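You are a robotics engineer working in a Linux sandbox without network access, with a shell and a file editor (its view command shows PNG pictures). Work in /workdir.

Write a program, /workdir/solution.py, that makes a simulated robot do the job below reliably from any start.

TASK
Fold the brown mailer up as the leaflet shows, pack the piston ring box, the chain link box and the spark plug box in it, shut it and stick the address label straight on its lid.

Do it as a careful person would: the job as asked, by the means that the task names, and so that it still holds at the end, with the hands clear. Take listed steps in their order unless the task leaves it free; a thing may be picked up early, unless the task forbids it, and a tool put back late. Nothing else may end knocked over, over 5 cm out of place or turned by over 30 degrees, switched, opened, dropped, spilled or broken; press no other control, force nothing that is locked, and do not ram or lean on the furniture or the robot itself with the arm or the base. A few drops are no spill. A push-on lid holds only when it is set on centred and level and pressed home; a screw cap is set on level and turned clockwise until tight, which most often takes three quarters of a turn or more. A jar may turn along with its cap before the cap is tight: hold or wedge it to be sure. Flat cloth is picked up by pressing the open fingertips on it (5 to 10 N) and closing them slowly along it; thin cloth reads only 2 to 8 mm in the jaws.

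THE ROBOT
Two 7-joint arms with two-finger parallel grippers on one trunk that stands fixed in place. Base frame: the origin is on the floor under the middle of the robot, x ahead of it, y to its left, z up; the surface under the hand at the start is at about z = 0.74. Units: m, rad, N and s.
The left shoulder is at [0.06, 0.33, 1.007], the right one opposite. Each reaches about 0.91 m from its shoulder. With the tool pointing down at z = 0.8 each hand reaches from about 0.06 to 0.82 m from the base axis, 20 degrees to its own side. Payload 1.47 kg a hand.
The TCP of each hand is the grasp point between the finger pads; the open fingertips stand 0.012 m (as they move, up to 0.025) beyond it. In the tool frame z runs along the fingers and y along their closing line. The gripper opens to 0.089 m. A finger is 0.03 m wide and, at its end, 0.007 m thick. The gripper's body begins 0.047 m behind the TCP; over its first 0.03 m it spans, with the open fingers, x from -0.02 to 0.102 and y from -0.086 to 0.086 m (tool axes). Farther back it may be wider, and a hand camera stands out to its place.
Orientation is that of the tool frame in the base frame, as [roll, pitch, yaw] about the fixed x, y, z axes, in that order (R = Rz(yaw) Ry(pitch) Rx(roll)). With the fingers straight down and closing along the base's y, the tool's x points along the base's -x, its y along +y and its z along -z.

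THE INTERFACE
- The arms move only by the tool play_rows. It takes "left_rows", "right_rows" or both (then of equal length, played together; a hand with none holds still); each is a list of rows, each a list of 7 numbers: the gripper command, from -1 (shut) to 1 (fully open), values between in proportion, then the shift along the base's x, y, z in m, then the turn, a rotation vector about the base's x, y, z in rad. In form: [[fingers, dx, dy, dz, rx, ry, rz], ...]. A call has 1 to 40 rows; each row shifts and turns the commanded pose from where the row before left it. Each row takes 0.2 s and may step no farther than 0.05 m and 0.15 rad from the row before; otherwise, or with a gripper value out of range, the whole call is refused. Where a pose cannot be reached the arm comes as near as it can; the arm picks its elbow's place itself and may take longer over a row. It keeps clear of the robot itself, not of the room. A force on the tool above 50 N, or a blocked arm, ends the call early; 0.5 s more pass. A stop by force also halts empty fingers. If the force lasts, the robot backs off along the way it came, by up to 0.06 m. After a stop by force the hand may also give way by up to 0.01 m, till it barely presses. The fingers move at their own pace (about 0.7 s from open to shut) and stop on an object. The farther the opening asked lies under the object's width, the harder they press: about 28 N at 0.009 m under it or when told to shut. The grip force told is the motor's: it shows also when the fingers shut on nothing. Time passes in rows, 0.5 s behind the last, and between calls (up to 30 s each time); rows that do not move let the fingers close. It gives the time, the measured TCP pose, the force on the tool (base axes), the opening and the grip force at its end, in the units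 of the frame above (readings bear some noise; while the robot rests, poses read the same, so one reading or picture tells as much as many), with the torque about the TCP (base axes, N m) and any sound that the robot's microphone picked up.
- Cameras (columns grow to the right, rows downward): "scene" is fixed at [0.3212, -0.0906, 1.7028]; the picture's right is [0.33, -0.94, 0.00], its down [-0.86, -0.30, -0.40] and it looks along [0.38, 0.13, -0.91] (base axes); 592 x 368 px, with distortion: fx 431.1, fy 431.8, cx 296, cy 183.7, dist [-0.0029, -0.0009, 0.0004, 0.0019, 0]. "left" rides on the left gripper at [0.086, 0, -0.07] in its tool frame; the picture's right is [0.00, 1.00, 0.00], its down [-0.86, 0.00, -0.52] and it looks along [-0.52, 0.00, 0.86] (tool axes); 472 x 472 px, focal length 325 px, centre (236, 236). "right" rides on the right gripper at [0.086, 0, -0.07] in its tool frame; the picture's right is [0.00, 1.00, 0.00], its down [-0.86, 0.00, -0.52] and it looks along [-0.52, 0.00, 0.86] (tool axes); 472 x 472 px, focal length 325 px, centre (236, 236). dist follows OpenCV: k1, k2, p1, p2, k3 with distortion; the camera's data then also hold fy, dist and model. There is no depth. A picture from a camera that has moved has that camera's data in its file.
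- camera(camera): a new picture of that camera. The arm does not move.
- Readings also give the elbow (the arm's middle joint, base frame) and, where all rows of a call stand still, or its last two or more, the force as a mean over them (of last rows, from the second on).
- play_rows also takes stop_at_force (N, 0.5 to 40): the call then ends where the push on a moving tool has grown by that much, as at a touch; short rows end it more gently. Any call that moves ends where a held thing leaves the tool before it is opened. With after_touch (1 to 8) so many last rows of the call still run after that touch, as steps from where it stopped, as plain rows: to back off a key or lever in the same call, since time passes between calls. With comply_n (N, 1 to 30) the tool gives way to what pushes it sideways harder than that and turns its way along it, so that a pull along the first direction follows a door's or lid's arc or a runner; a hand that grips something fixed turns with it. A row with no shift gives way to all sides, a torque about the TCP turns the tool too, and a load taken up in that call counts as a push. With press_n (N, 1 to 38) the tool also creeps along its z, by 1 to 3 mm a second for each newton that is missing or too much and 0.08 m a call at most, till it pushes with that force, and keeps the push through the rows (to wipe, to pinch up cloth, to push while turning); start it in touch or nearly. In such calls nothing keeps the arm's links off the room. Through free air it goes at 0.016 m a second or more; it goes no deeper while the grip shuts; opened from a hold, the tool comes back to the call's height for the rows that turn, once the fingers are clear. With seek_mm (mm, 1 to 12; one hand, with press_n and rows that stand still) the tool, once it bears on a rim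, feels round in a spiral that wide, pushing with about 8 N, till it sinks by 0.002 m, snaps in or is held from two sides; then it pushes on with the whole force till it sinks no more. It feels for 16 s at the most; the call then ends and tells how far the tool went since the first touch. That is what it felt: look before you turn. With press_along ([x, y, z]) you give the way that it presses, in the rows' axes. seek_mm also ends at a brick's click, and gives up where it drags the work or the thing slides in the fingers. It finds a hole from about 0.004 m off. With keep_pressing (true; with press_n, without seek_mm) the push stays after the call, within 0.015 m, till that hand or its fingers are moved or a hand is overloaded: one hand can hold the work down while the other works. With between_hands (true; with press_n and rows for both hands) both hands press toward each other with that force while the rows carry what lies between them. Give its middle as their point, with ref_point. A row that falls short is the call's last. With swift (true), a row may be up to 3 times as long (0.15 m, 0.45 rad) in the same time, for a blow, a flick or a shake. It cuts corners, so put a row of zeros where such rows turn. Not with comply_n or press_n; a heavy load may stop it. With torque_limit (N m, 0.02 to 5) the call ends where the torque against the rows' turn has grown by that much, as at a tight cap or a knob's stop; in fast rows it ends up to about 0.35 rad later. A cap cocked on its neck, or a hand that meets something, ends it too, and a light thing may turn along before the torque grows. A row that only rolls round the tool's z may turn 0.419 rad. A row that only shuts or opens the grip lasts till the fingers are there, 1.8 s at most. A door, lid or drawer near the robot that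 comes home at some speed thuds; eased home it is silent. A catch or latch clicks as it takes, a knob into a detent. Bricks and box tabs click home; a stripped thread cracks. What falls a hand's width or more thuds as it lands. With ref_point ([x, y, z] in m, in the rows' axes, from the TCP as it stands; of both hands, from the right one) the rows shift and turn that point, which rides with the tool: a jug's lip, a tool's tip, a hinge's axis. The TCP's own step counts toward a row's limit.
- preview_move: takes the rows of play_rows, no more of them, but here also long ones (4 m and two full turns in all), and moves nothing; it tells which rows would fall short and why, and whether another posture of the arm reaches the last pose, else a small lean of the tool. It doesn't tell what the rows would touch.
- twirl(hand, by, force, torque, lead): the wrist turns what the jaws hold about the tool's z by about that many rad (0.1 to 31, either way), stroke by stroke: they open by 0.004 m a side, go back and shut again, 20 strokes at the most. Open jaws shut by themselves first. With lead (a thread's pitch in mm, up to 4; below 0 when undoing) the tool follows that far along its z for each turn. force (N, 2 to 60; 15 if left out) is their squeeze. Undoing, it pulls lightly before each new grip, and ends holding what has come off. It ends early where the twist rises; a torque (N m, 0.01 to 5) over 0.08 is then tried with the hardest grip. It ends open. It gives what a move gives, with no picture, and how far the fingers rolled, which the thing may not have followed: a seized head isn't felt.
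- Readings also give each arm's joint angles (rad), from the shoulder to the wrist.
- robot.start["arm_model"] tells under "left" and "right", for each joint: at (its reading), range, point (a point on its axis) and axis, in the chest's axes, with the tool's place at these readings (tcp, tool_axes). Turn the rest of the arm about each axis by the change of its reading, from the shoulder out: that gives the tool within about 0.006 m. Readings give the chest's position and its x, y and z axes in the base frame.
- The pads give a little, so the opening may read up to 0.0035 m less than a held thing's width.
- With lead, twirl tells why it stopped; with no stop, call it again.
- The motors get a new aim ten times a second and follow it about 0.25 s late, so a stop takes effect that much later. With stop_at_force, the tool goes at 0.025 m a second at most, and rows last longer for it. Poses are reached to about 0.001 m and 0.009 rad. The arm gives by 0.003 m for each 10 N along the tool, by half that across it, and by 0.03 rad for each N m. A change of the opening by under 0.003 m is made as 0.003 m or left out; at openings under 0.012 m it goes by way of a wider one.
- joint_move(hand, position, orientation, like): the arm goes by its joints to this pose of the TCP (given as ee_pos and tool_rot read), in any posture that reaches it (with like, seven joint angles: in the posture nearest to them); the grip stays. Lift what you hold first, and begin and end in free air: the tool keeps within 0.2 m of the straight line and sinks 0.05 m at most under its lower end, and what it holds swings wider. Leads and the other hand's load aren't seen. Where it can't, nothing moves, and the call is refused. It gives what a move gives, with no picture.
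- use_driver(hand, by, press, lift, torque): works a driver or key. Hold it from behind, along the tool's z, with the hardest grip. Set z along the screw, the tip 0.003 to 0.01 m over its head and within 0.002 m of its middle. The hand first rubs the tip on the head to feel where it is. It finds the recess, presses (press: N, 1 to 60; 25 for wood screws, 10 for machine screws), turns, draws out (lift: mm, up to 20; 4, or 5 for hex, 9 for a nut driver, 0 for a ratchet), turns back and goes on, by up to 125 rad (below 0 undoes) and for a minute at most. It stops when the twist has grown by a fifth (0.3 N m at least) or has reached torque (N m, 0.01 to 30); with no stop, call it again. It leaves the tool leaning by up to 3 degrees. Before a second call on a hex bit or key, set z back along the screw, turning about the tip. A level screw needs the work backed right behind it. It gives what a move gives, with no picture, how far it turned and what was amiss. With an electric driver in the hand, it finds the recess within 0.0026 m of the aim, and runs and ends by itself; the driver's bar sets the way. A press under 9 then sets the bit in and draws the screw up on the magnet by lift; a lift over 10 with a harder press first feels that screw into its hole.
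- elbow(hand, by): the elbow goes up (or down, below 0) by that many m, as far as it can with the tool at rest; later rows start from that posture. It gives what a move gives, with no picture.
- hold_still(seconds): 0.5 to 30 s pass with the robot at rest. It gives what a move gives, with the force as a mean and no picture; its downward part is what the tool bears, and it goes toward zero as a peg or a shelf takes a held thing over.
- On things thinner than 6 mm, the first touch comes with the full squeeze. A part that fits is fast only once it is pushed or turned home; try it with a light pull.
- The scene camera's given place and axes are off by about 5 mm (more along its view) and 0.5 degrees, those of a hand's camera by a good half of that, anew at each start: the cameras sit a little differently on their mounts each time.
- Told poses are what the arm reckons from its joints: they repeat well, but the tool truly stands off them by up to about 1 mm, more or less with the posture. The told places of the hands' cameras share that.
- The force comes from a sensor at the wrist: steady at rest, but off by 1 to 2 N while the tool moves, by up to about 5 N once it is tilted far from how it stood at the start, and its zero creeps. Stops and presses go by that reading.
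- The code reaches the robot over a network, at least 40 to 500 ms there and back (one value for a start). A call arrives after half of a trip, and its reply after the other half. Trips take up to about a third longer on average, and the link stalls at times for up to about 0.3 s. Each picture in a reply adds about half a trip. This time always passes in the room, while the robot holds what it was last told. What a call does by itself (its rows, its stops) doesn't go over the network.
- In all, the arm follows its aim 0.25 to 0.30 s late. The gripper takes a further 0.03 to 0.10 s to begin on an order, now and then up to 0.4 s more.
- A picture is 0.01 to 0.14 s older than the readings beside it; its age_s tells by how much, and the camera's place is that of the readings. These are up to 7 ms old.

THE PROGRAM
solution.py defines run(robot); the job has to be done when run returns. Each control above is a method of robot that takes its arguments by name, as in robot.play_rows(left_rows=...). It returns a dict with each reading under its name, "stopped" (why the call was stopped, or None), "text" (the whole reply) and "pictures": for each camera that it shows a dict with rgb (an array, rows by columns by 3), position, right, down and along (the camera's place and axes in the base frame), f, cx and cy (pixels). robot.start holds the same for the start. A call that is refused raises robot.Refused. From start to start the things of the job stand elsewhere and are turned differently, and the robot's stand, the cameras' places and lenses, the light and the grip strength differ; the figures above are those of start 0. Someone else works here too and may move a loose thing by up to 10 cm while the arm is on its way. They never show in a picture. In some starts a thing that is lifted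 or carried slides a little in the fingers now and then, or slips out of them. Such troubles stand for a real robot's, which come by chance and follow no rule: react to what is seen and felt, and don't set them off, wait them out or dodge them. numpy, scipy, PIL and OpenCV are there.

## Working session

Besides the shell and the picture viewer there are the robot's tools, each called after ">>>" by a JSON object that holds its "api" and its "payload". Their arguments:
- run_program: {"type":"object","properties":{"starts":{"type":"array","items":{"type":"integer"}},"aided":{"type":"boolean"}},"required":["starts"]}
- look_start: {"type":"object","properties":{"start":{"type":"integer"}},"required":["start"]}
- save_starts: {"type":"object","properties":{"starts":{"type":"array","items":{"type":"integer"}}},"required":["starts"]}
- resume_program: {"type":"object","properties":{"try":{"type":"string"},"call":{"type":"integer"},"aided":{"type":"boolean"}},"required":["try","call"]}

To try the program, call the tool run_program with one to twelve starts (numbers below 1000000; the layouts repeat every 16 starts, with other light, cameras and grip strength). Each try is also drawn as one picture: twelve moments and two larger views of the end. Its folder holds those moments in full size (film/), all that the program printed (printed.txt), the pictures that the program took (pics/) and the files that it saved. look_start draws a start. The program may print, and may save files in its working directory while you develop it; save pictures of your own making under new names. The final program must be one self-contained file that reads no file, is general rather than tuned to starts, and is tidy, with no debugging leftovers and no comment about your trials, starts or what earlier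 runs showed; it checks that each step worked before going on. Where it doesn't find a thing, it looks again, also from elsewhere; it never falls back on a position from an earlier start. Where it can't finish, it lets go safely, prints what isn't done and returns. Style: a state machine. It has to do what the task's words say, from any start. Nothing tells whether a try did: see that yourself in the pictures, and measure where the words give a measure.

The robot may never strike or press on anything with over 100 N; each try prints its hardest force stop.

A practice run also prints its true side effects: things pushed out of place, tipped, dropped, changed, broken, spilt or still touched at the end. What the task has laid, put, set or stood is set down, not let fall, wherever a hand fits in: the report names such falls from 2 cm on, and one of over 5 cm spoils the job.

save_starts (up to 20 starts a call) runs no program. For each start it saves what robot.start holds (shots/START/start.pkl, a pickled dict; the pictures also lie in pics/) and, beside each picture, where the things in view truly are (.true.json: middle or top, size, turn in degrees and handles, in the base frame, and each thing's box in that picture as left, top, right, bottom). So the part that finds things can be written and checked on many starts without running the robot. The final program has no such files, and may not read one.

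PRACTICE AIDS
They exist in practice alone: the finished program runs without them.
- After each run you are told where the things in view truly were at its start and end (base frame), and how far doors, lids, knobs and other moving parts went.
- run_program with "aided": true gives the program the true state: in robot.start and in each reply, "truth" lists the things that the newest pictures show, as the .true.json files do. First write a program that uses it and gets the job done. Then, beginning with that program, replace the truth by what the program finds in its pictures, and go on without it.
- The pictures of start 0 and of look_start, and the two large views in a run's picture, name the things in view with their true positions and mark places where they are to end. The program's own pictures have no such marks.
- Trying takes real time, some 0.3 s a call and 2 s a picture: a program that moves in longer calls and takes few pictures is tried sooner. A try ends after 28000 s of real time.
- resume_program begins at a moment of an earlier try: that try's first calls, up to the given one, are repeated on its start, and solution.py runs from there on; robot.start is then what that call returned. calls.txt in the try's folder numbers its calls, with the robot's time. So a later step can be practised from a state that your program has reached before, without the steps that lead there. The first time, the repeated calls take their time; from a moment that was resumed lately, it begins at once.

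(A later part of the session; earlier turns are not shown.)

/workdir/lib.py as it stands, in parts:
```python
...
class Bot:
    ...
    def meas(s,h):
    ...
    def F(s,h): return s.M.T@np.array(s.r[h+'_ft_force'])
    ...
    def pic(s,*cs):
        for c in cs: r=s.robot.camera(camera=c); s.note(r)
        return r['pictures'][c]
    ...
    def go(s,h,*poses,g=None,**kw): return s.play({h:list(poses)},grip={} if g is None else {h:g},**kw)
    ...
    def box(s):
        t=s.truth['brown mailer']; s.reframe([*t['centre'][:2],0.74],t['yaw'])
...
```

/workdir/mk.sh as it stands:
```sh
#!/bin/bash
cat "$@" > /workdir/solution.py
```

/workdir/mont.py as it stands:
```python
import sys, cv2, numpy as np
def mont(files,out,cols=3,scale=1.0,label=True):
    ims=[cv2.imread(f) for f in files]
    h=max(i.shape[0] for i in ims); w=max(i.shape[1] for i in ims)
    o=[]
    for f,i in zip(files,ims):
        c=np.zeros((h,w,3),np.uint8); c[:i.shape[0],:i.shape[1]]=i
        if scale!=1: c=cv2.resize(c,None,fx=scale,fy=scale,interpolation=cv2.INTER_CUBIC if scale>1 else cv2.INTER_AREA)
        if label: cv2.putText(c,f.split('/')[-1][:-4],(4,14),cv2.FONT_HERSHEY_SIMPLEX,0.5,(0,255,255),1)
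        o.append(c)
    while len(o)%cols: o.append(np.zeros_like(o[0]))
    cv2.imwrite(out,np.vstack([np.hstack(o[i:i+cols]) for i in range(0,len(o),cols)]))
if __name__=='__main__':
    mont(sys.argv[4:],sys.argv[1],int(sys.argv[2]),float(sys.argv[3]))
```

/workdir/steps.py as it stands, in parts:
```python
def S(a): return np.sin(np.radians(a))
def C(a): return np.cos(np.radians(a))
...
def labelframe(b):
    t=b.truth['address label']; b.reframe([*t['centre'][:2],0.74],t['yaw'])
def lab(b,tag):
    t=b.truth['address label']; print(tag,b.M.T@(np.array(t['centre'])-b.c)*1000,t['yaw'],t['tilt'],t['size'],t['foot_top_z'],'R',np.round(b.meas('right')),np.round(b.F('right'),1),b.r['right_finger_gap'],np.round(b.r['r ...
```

View /workdir/tmp/m.png

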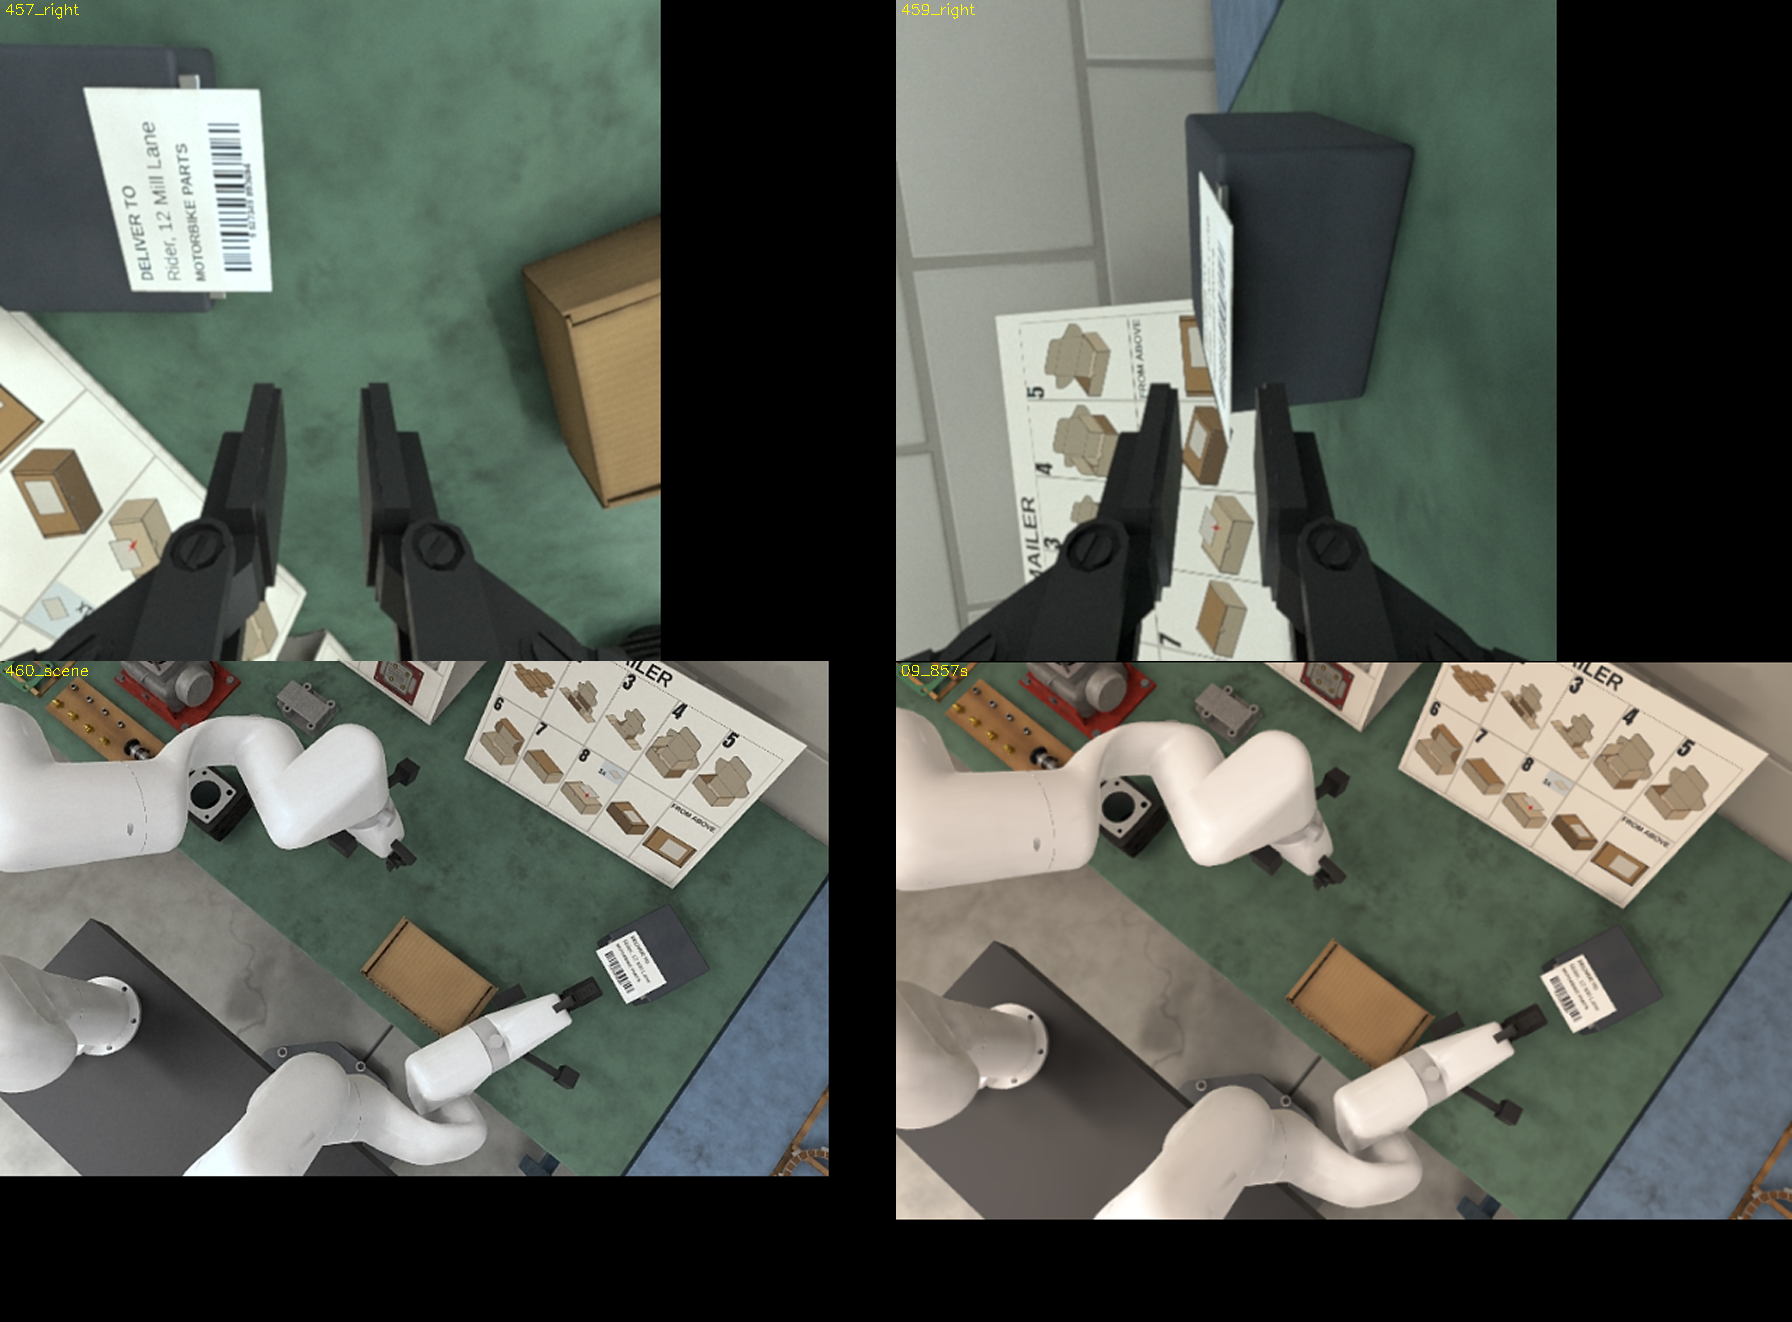

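```bash
cd /workdir
cat >> steps.py <<'E'
def take(b,lean=-62):
    b.pic('scene'); labelframe(b)
    b.go('right',[0,-60,190,0,-10,0],g=22,w=0.14)
    b.go('right',[0,-60,120,0,lean,0],[0,-48,73,0,lean,0],w=0.14); b.go('right',[0,-20,73,0,lean,0],v=8,still=1); b.pic('right'); lab(b,'in')
    b.go('right',[0,-20,78,0,lean,0],gaps=[8],v=2); b.go('right',[0,-20,79,0,lean,0],g=0,still=4); b.pic('right'); lab(b,'shut')
    b.go('right',[0,-22,95,0,lean,0],v=4,still=1); b.pic('right'); lab(b,'up')
    b.go('right',[0,-25,130,0,lean,0],v=5,still=1); b.pic('right'); lab(b,'up')
    b.go('right',[0,-45,170,0,lean,0],v=10,still=1); b.pic('right','scene'); lab(b,'up')
E
cat > e.py <<'E'
def run(robot):
    b=Bot(robot); b.box(); b.only=('lid',); take(b)
E
./mk.sh lib.py steps.py e.py
```

```text
(no output)
```

>>> {"api": "resume_program", "payload": {"try": "072_start13", "call": 378, "aided": true}}

```text
start 13: the program ran to its end; ended at 870 s after 15 calls; force stops 0; side effects: parcel label feed tipped; parcel label is still touched; picture: runs/074_start13/film.png
truly, at the start (base frame, m): brown mailer middle [0.459, -0.053, 0.741], turned -94.0 degrees; piston ring box middle [0.447, 0.264, 0.748], turned -10.0 degrees; brown mailer inside top [0.463, -0.053, 0.743], turned -94.0 degrees; chain link box middle [0.726, 0.177, 0.748], turned 61.0 degrees; spark plug box middle [0.581, 0.235, 0.75], turned -64.0 degrees; address label middle [0.638, -0.281, 0.815], turned -114.0 degrees; brown mailer right outer wall middle [0.45, -0.175, 0.741], turned to -0.0 degrees (shut 90.0, open 0.0); brown mailer right wall top middle [0.447, -0.21, 0.741], turned to 0.0 degrees (shut 90.0, open 0.0); brown mailer right front ear middle [0.367,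 -0.158, 0.741], turned to -0.0 degrees (shut 90.0, open 0.0); brown mailer right inner wall middle [0.445, -0.244, 0.741], turned to 0.0 degrees (shut 90.0, open 0.0); brown mailer right back ear middle [0.535, -0.17, 0.741], turned to 0.0 degrees (shut 90.0, open 0.0); brown mailer front wall middle [0.374, -0.047, 0.741], turned to 0.0 degrees (shut 90.0, open 0.0); brown mailer left inner wall middle [0.473, 0.138, 0.741], turned to 0.0 degrees (shut 90.0, open 0.0); new cylinder barrel middle [0.44, 0.428, 0.778], turned -90.0 degrees; brown mailer back wall middle [0.544, -0.059, 0.741], turned to -0.0 degrees (shut 90.0, open 0.0); brown mailer left wall top middle [0.47, 0.104, 0.741], turned to 0.0 degrees (shut 90.0, open 0.0)
truly, at the end (base frame, m): brown mailer middle [0.432, -0.053, 0.741], turned -89.0 degrees; address label middle [0.606, -0.266, 0.888], turned -115.0 degrees; label feeder middle [0.604, -0.266, 0.828], turned -115.0 degrees; brown mailer left wall top middle [0.431, 0.035, 0.805], turned to 80.0 degrees (shut 90.0, open 0.0); brown mailer left outer wall middle [0.431, 0.038, 0.773], turned to 89.6 degrees (shut 90.0, open 0.0); brown mailer left lid wing middle [0.433, 0.026, 0.779], turned to 91.8 degrees (shut 90.0, open 0.0); brown mailer left inner wall middle [0.431, 0.031, 0.775], turned to 99.2 degrees (shut 90.0, open 0.0); brown mailer right wall top middle [0.433, -0.14, 0.805], turned to 83.6 degrees (shut 90.0, open 0.0); brown mailer back wall middle [0.486, -0.052, 0.773], turned to 91.1 degrees (shut 90.0, open 0.0); brown mailer lid middle [0.433, -0.053, 0.802], turned to 91.4 degrees (shut 90.0, open 0.0); brown mailer right inner wall middle [0.433, -0.137, 0.774], turned to 95.7 degrees (shut 90.0, open 0.0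); brown mailer tuck flap middle [0.381, -0.053, 0.772], turned to 88.2 degrees (shut 90.0, open 0.0); brown mailer front wall middle [0.378, -0.053, 0.773], turned to 89.3 degrees (shut 90.0, open 0.0); new cylinder barrel middle [0.44, 0.428, 0.778], turned -90.0 degrees; finned cam cover middle [0.685, 0.433, 0.752], turned -90.0 degrees; mailer leaflet middle [0.895, -0.056, 0.873], turned -86.0 degrees
truly, parts that move: brown mailer right outer wall turns from 90 (shut) to 0 (open) degrees: -0 at the start, -0 to 89.6 on the way, 89.6 at the end; brown mailer right wall top turns from 90 (shut) to 0 (open) degrees: 0 at the start, 0 to 83.6 on the way, 83.6 at the end; brown mailer right front ear turns from 90 (shut) to 0 (open) degrees: -0 at the start, -0 to -0 on the way, -0 at the end; brown mailer right inner wall turns from 90 (shut) to 0 (open) degrees: 0 at the start, 0 to 95.7 on the way, 95.7 at the end; brown mailer right back ear turns from 90 (shut) to 0 (open) degrees: 0 at the start, 0 to 0 on the way, 0 at the end; brown mailer front wall turns from 90 (shut) to 0 (open) degrees: 0 at the start, 0 to 89.3 on the way, 89.3 at the end; brown mailer left inner wall turns from 90 (shut) to 0 (open) degrees: 0 at the start, 0 to 99.2 on the way, 99.2 at the end; brown mailer back wall turns from 90 (shut) to 0 (open) degrees: -0 at the start, -0 to 91.1 on the way, 91.1 at the end
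in [ 0.  0. 75.] -114.0 0 [0.09, 0.07, 0.0] [0.815, 0.816] R [  0. -19.  73.  -0. -62.  -0.] [0.5 0.  0.4] 0.0219 [ 1.3  0.9 -0.8  2.4  0.8 -0.6  2. ]
shut [-0.8135  1.8271 81.    ] -114.0 0 [0.09, 0.07, 0.0] [0.815, 0.827] R [  0. -19.  79.  -0. -62.  -0.] [0.  3.1 2.9] 0.0003 [ 1.3  0.9 -0.8  2.4  0.8 -0.6  2. ]
up [-0.1001 -2.2338 87.    ] -114.0 3 [0.09, 0.07, 0.0] [0.819, 0.834] R [  1. -23.  86.  -0. -61.  -0.] [  0.7   4.9 -13.3] 0.0003 [ 1.3  0.8 -0.8  2.4  0.8 -0.5  1.9]
up [  0.5133  -8.5286 115.    ] -115.0 25 [0.09, 0.07, 0.0] [0.838, 0.871] R [  1. -27. 122.  -0. -61.  -0.] [  1.    3.1 -15.2] 0.0008 [ 1.4  0.8 -1.   2.4  0.9 -0.4  1.8]
up [ -1.2945 -38.8886 147.    ] -114.0 64 [0.09, 0.07, 0.0] [0.855, 0.919] R [ -2. -48. 165.   0. -60.   0.] [  0.1  -2.2 -21.3] 0.0027 [ 1.7  0.8 -1.2  2.5  1.1 -0.3  1.7]
```

```bash
cd /workdir; d=$(ls -dt runs/*/ | head -1); python3 mont.py tmp/m.png 3 1.1 $d/pics/*right.png $(ls $d/pics/*scene.png | tail -1)
```

```text
(no output)
```

View /workdir/tmp/m.png

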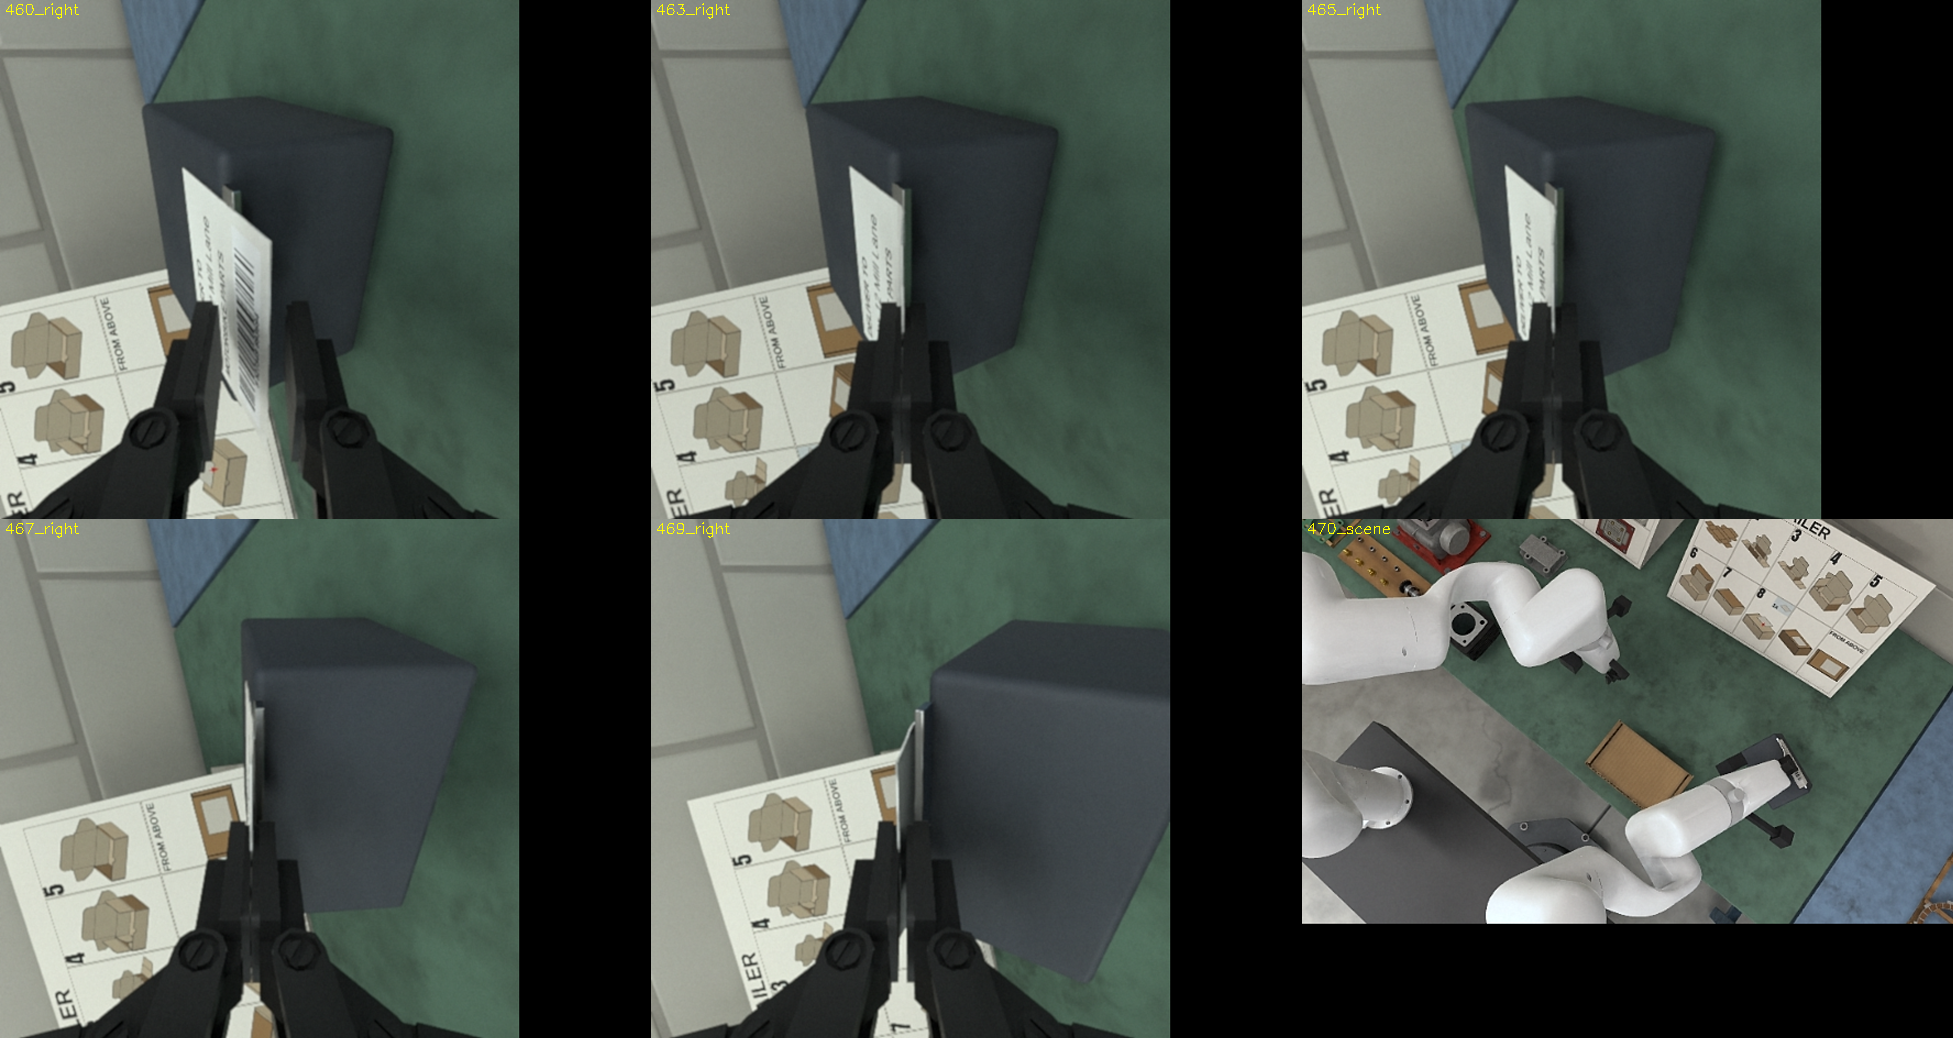

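View /workdir/tmp/m.png

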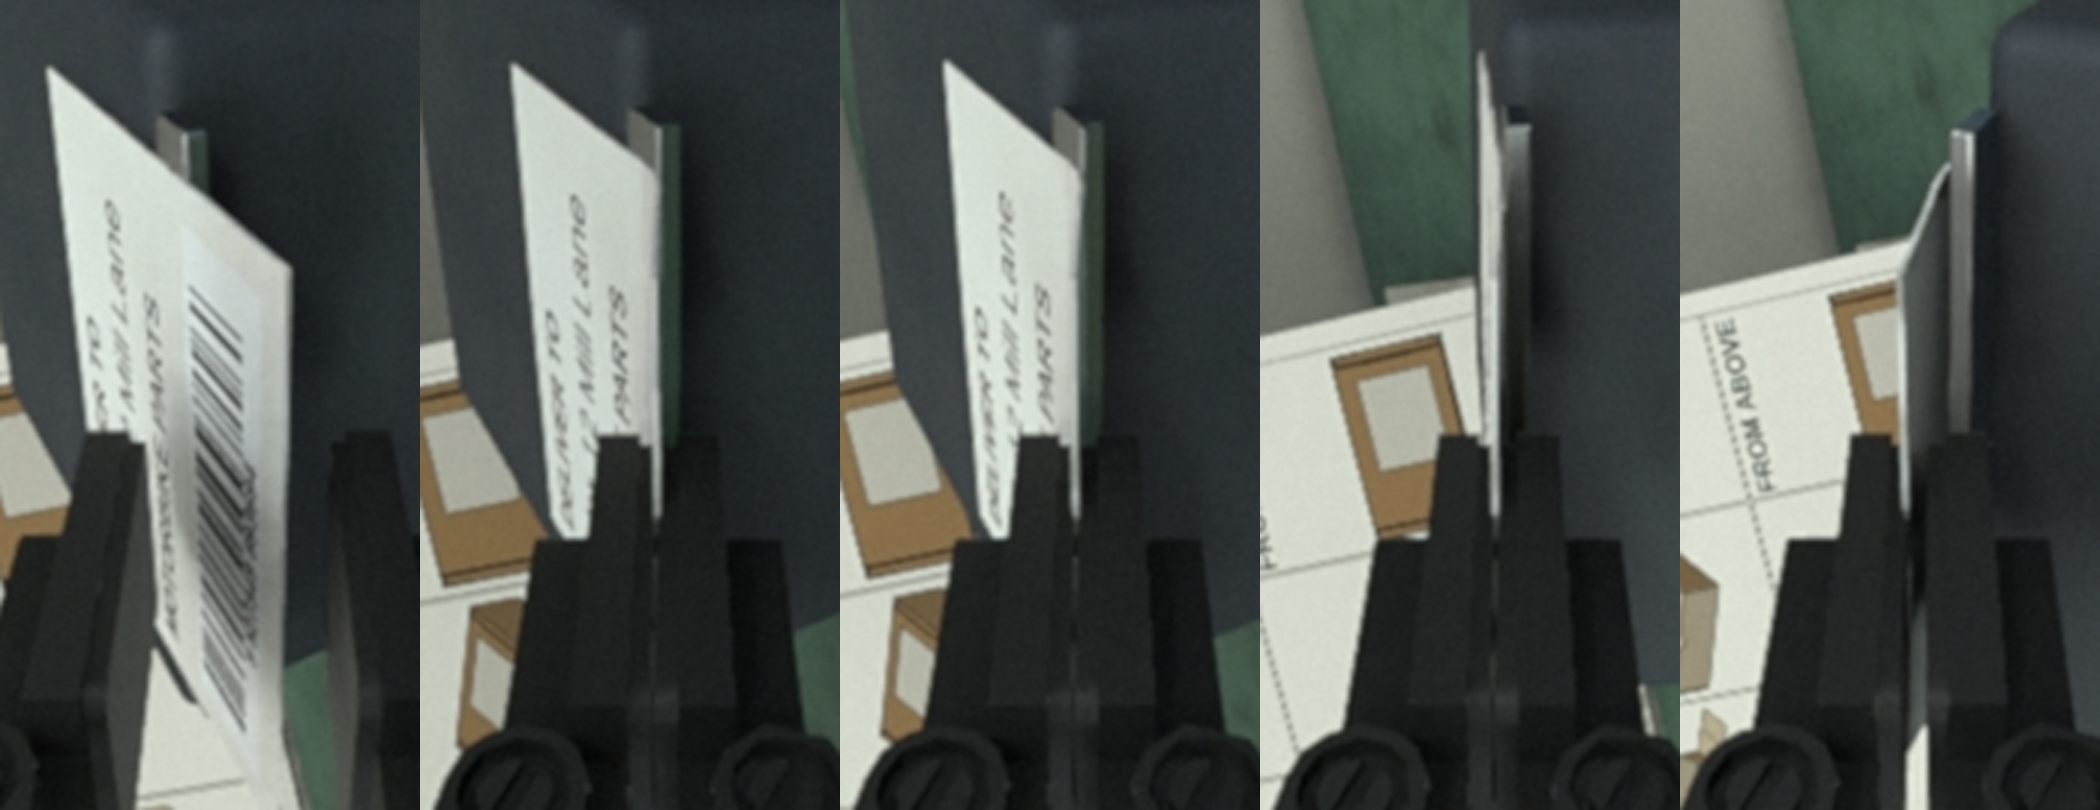

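```bash
cd /workdir
python3 - <<'E'
s=open('steps.py').read(); s=s[:s.index('def take')]
s+='''def take(b,lean=-62):
    b.pic('scene'); labelframe(b)
    b.go('right',[0,-60,190,0,-10,0],g=22,w=0.14)
    b.go('right',[0,-60,120,0,lean,0],[0,-48,73,0,lean,0],w=0.14); b.go('right',[0,-20,73,0,lean,0],v=8,still=1)
    b.go('right',[0,-20,78,0,lean,0],gaps=[8],v=2); b.go('right',[0,-20,79,0,lean,0],g=0,still=4); lab(b,'shut')
    arc=lambda l,y0,r:[0,y0+r*S(l),75.5+r*C(l),0,l,0]
    b.go('right',*[arc(l,-11,9.5) for l in(-50,-35,-20,-5)],still=1); b.pic('right'); lab(b,'turn')
    for y,z in((-11,88),(-10,92),(-8,97),(-4,103),(3,111),(12,120),(20,130),(28,142),(30,160)):
        b.go('right',[0,y,z,0,-5,0],v=2,still=1); b.pic('right'); lab(b,'up')
        if b.F('right')[2]<-11: break
    b.pic('scene')
'''
s=s.replace("""print(tag,b.M.T@(np.array(t['centre'])-b.c)*1000,t['yaw'],t['tilt'],t['size'],t['foot_top_z'],'R',np.round(b.meas('right')),np.round(b.F('right'),1),b.r['right_finger_gap'],np.round(b.r['right_joint angles'],1))""","""print(tag,np.round(b.M.T@(np.array(t['centre'])-b.c)*1000),t['yaw'],t['tilt'],t['foot_top_z'],'R',np.round(b.meas('right')[:3]),np.round(b.F('right'),1),b.r['right_finger_gap'])""")
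open('steps.py','w').write(s)
E
./mk.sh lib.py steps.py e.py
```

```text
(no output)
```

>>> {"api": "resume_program", "payload": {"try": "072_start13", "call": 378, "aided": true}}

```text
start 13: the program ran to its end; ended at 888 s after 28 calls; force stops 0; side effects: none; picture: runs/075_start13/film.png
truly, at the start (base frame, m): brown mailer middle [0.459, -0.053, 0.741], turned -94.0 degrees; piston ring box middle [0.447, 0.264, 0.748], turned -10.0 degrees; brown mailer inside top [0.463, -0.053, 0.743], turned -94.0 degrees; chain link box middle [0.726, 0.177, 0.748], turned 61.0 degrees; spark plug box middle [0.581, 0.235, 0.75], turned -64.0 degrees; address label middle [0.638, -0.281, 0.815], turned -114.0 degrees; brown mailer right outer wall middle [0.45, -0.175, 0.741], turned to -0.0 degrees (shut 90.0, open 0.0); brown mailer right wall top middle [0.447, -0.21, 0.741], turned to 0.0 degrees (shut 90.0, open 0.0); brown mailer right front ear middle [0.367, -0.158, 0.741], turned to -0.0 degrees (shut 90.0, open 0.0); brown mailer right inner wall middle [0.445, -0.244, 0.741], turned to 0.0 degrees (shut 90.0, open 0.0); brown mailer right back ear middle [0.535, -0.17, 0.741], turned to 0.0 degrees (shut 90.0, open 0.0); brown mailer front wall middle [0.374, -0.047, 0.741], turned to 0.0 degrees (shut 90.0, open 0.0); brown mailer left inner wall middle [0.473, 0.138, 0.741], turned to 0.0 degrees (shut 90.0, open 0.0); new cylinder barrel middle [0.44, 0.428, 0.778], turned -90.0 degrees; brown mailer back wall middle [0.544, -0.059, 0.741], turned to -0.0 degrees (shut 90.0, open 0.0); brown mailer left wall top middle [0.47, 0.104, 0.741], turned to 0.0 degrees (shut 90.0, open 0.0)
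truly, at the end (base frame, m): brown mailer middle [0.432, -0.053, 0.741], turned -89.0 degrees; address label middle [0.639, -0.281, 0.815], turned -114.0 degrees; label feeder middle [0.682, -0.301, 0.777], turned -114.0 degrees; brown mailer left wall top middle [0.431, 0.035, 0.805], turned to 80.0 degrees (shut 90.0, open 0.0); brown mailer left outer wall middle [0.431, 0.038, 0.773], turned to 89.6 degrees (shut 90.0, open 0.0); brown mailer left lid wing middle [0.433, 0.026, 0.779], turned to 91.8 degrees (shut 90.0, open 0.0); brown mailer left inner wall middle [0.431, 0.031, 0.775], turned to 99.2 degrees (shut 90.0, open 0.0); brown mailer back wall middle [0.486, -0.052, 0.773], turned to 91.1 degrees (shut 90.0, open 0.0); brown mailer lid middle [0.433, -0.053, 0.802], turned to 91.4 degrees (shut 90.0, open 0.0); brown mailer tuck flap middle [0.381, -0.053, 0.772], turned to 88.2 degrees (shut 90.0, open 0.0); brown mailer front wall middle [0.378, -0.053, 0.773], turned to 89.3 degrees (shut 90.0, open 0.0); brown mailer right wall top middle [0.433, -0.14, 0.805], turned to 83.6 degrees (shut 90.0, open 0.0); brown mailer right inner wall middle [0.433, -0.137, 0.774], turned to 95.7 degrees (shut 90.0, open 0.0); brown mailer right outer wall middle [0.433, -0.144, 0.773], turned to 89.6 degrees (shut 90.0, open 0.0); new cylinder barrel middle [0.44, 0.428, 0.778], turned -90.0 degrees; mailer leaflet middle [0.895, -0.056, 0.873], turned -86.0 degrees
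truly, parts that move: brown mailer right outer wall turns from 90 (shut) to 0 (open) degrees: -0 at the start, -0 to 89.6 on the way, 89.6 at the end; brown mailer right wall top turns from 90 (shut) to 0 (open) degrees: 0 at the start, 0 to 83.6 on the way, 83.6 at the end; brown mailer right front ear turns from 90 (shut) to 0 (open) degrees: -0 at the start, -0 to -0 on the way, -0 at the end; brown mailer right inner wall turns from 90 (shut) to 0 (open) degrees: 0 at the start, 0 to 95.7 on the way, 95.7 at the end; brown mailer right back ear turns from 90 (shut) to 0 (open) degrees: 0 at the start, 0 to 0 on the way, 0 at the end; brown mailer front wall turns from 90 (shut) to 0 (open) degrees: 0 at the start, 0 to 89.3 on the way, 89.3 at the end; brown mailer left inner wall turns from 90 (shut) to 0 (open) degrees: 0 at the start, 0 to 99.2 on the way, 99.2 at the end; brown mailer back wall turns from 90 (shut) to 0 (open) degrees: -0 at the start, -0 to 91.1 on the way, 91.1 at the end
shut [-1.  2. 81.] -114.0 0 [0.815, 0.827] R [  0. -19.  79.] [0.1 2.2 3.1] 0.0003
turn [-4.  9. 87.] -114.0 0 [0.815, 0.839] R [ -0. -12.  84.] [ 0.2  0.1 -0.4] 0.0003
up [-4.  9. 87.] -114.0 0 [0.815, 0.84] R [  0. -12.  86.] [ 0.7 -2.8 -3.2] 0.0003
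up [-4.  9. 87.] -114.0 0 [0.815, 0.84] R [ -1. -12.  89.] [ 0.4 -4.1 -3.1] 0.0003
up [-4. 10. 87.] -114.0 0 [0.815, 0.84] R [ -0. -11.  92.] [-0.3 -4.7 -5.3] 0.0008
up [-5. 13. 92.] -114.0 3 [0.819, 0.845] R [ -0.  -4. 102.] [-0.9 -1.3 -8.1] 0.0003
   STOPPED stopped in row 7 (right hand): the held thing left the tool; the commanded pose is now the
up [-0.  1. 75.] -114.0 0 [0.815, 0.816] R [ -1.   3. 111.] [0.3 0.  0.3] 0.0
up [-0.  1. 75.] -114.0 0 [0.815, 0.816] R [  0.  12. 120.] [0.3 0.  0.4] 0.0
up [-0.  1. 75.] -114.0 0 [0.815, 0.816] R [  0.  20. 130.] [0.3 0.3 0.3] 0.0
up [-0.  1. 75.] -114.0 0 [0.815, 0.816] R [  0.  28. 142.] [ 0.  -0.1  0.4] 0.0
up [-0.  1. 75.] -114.0 0 [0.815, 0.816] R [  0.  30. 160.] [ 0.5 -0.2  0.3] 0.0
```

```bash
cd /workdir; d=$(ls -dt runs/*/ | head -1); python3 - <<E
import cv2,glob,numpy as np
f=sorted(glob.glob('$d/pics/*right.png'))
I=[cv2.resize(cv2.imread(p)[100:380,130:310],None,fx=2,fy=2,interpolation=cv2.INTER_CUBIC) for p in f]
while len(I)%5: I.append(I[0]*0)
cv2.imwrite('tmp/m.png',np.vstack([np.hstack(I[i:i+5]) for i in range(0,len(I),5)]))
E
```

```text
(no output)
```

View /workdir/tmp/m.png

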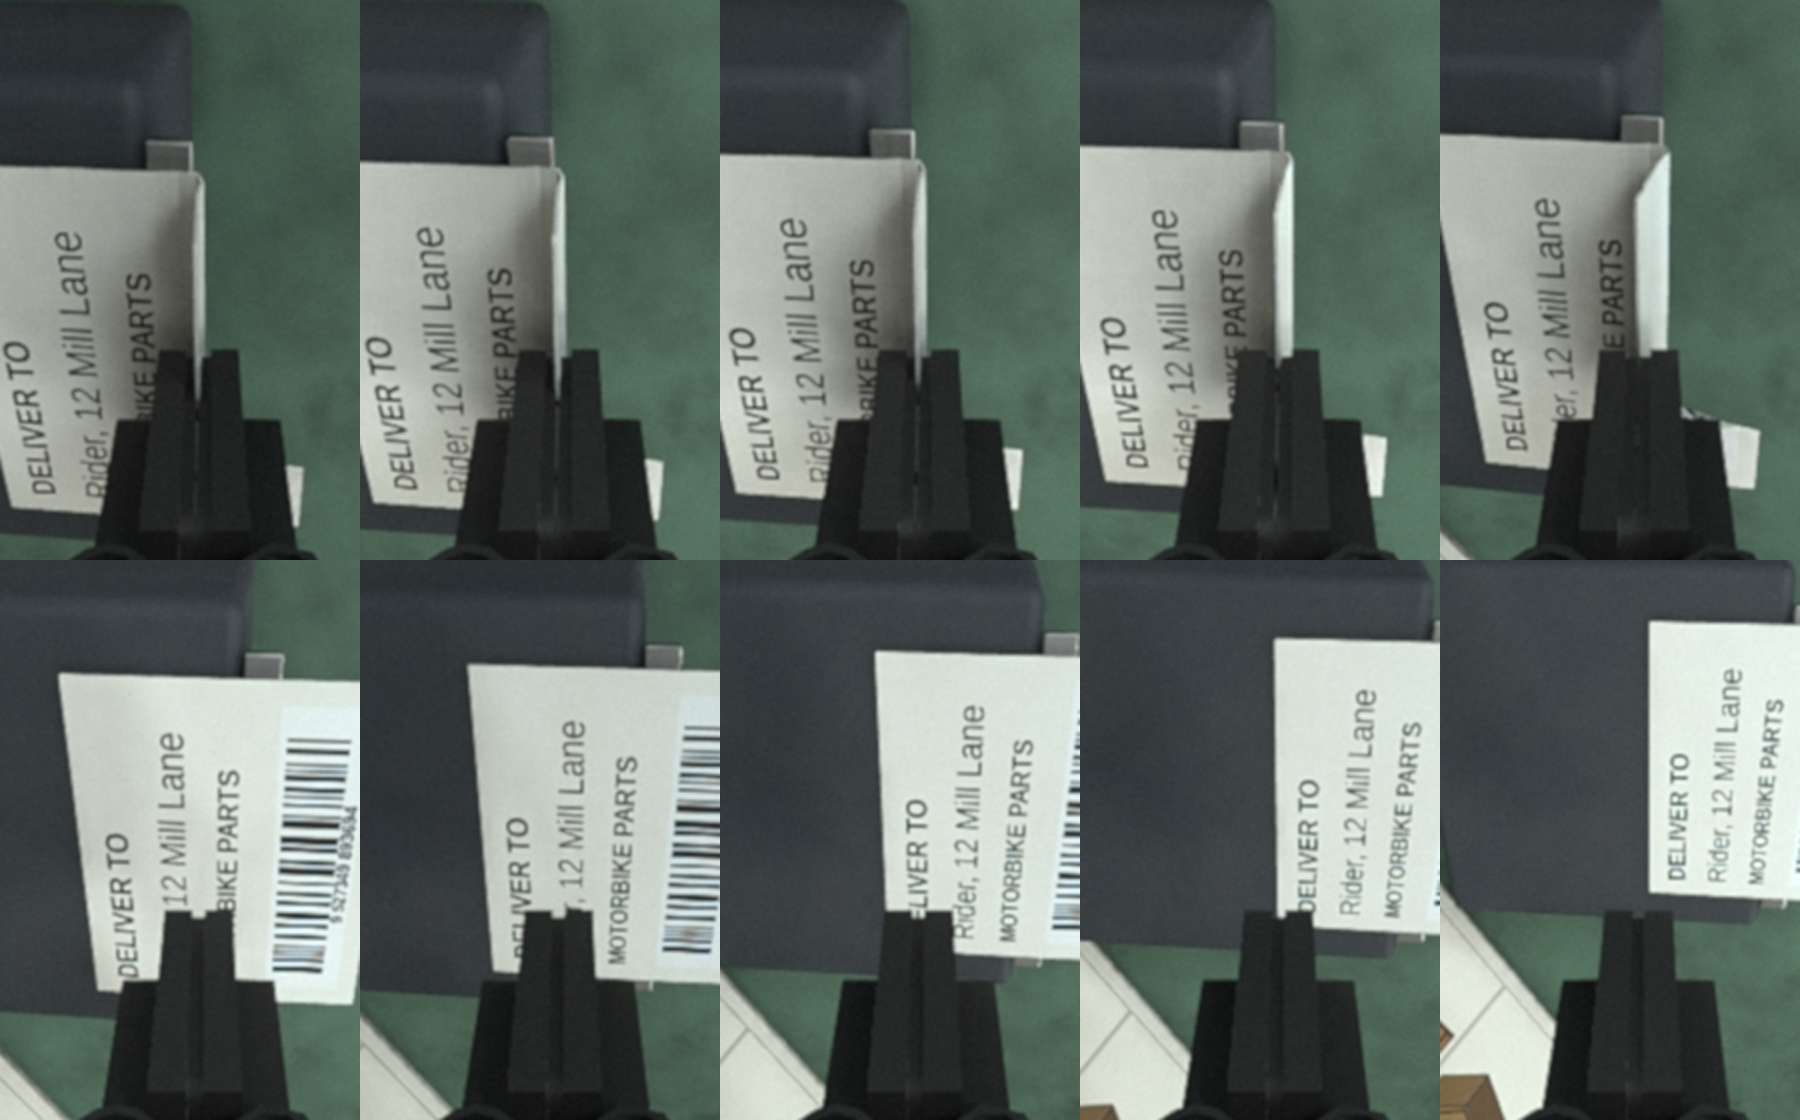

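```bash
cd /workdir; d=$(ls -dt runs/*/ | head -1); ls $d/film $d/pics | tr '\n' ' '; python3 - <<E
import cv2,glob,numpy as np
f=sorted(glob.glob('$d/pics/*right.png'))
I=[cv2.resize(cv2.imread(p)[150:400,150:330],None,fx=4,fy=4,interpolation=cv2.INTER_CUBIC) for p in (f[0],f[4])]
g=sorted(glob.glob('runs/073*/pics/*right.png'))[0]
I.append(cv2.resize(cv2.imread(g)[20:270,40:220],None,fx=4,fy=4,interpolation=cv2.INTER_CUBIC))
cv2.imwrite('tmp/m.png',np.hstack(I))
E
```

```text
runs/075_start13//film: 00_850s.png 01_850s.png 02_850s.png 03_850s.png 04_850s.png 05_851s.png 06_851s.png 07_888s.png 08_888s.png 09_888s.png 10_888s.png 11_888s.png  runs/075_start13//pics: 455_scene.json 455_scene.png 456_scene.json 456_scene.png 463_right.json 463_right.png 465_right.json 465_right.png 467_right.json 467_right.png 469_right.json 469_right.png 471_right.json 471_right.png 474_right.json 474_right.png 476_right.json 476_right.png 478_right.json 478_right.png 480_right.json 480_right.png 482_right.json 482_right.png 483_scene.json 483_scene.png 
```

View /workdir/tmp/m.png

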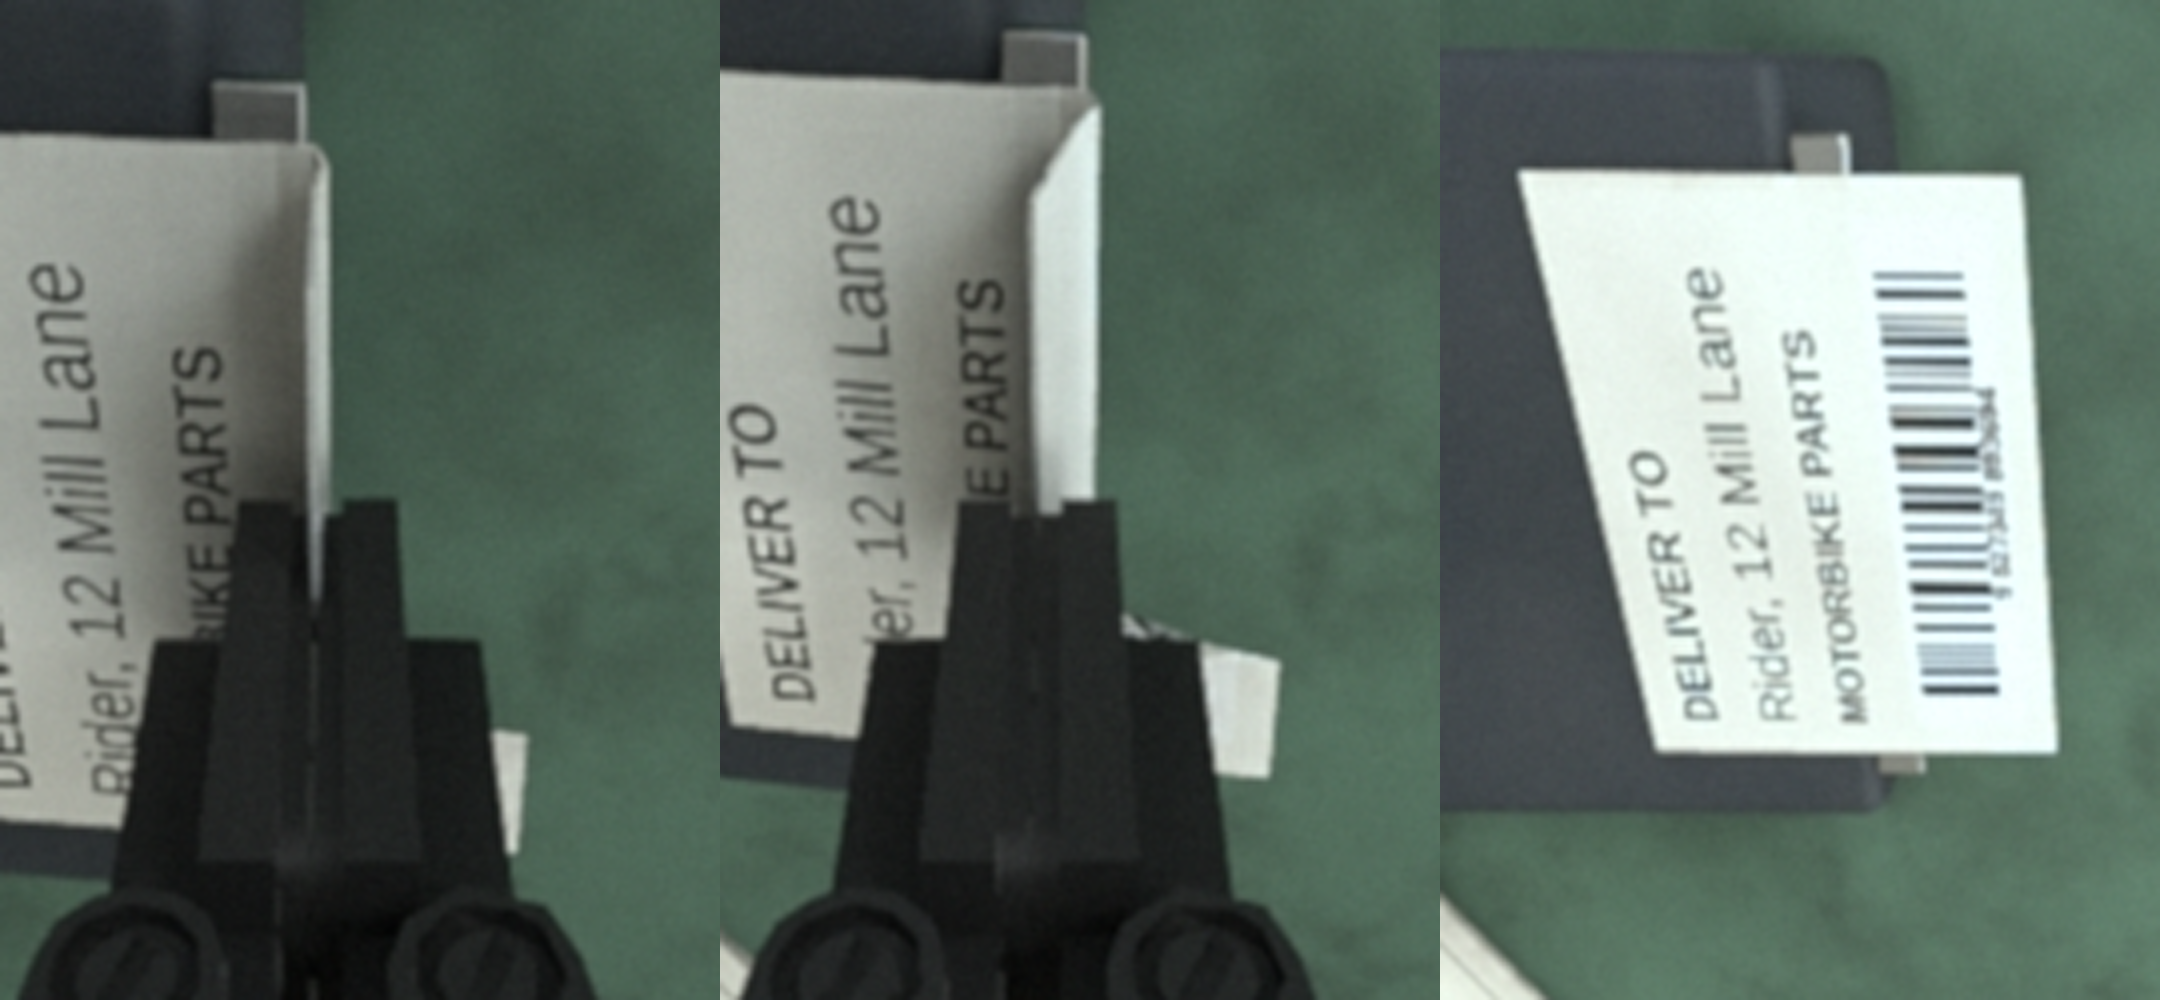

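```bash
cd /workdir
python3 - <<'E'
s=open('steps.py').read(); s=s[:s.index('def take')]
s+='''def take(b,lean=-70):
    b.pic('scene'); labelframe(b)
    b.go('right',[0,-60,190,0,-10,0],g=22,w=0.14)
    b.go('right',[0,-60,120,0,lean,0],[0,-48,74,0,lean,0],w=0.14); b.go('right',[0,-18,74,0,lean,0],v=8,still=1)
    b.go('right',[0,-17,77,0,lean,0],gaps=[8],v=2); b.go('right',[0,-16.5,77.3,0,lean,0],g=0,still=4); lab(b,'shut')
    for y,z in((-20,77.5),(-24,77.5),(-28,77.5),(-33,77.5),(-40,77.5),(-50,78),(-70,80),(-85,100)):
        b.go('right',[0,y,z,0,lean,0],v=2,still=1); b.pic('right'); lab(b,'out'); print('   ',b.truth['label feeder']['centre'])
    b.pic('scene')
'''
open('steps.py','w').write(s)
E
./mk.sh lib.py steps.py e.py
```

```text
(no output)
```

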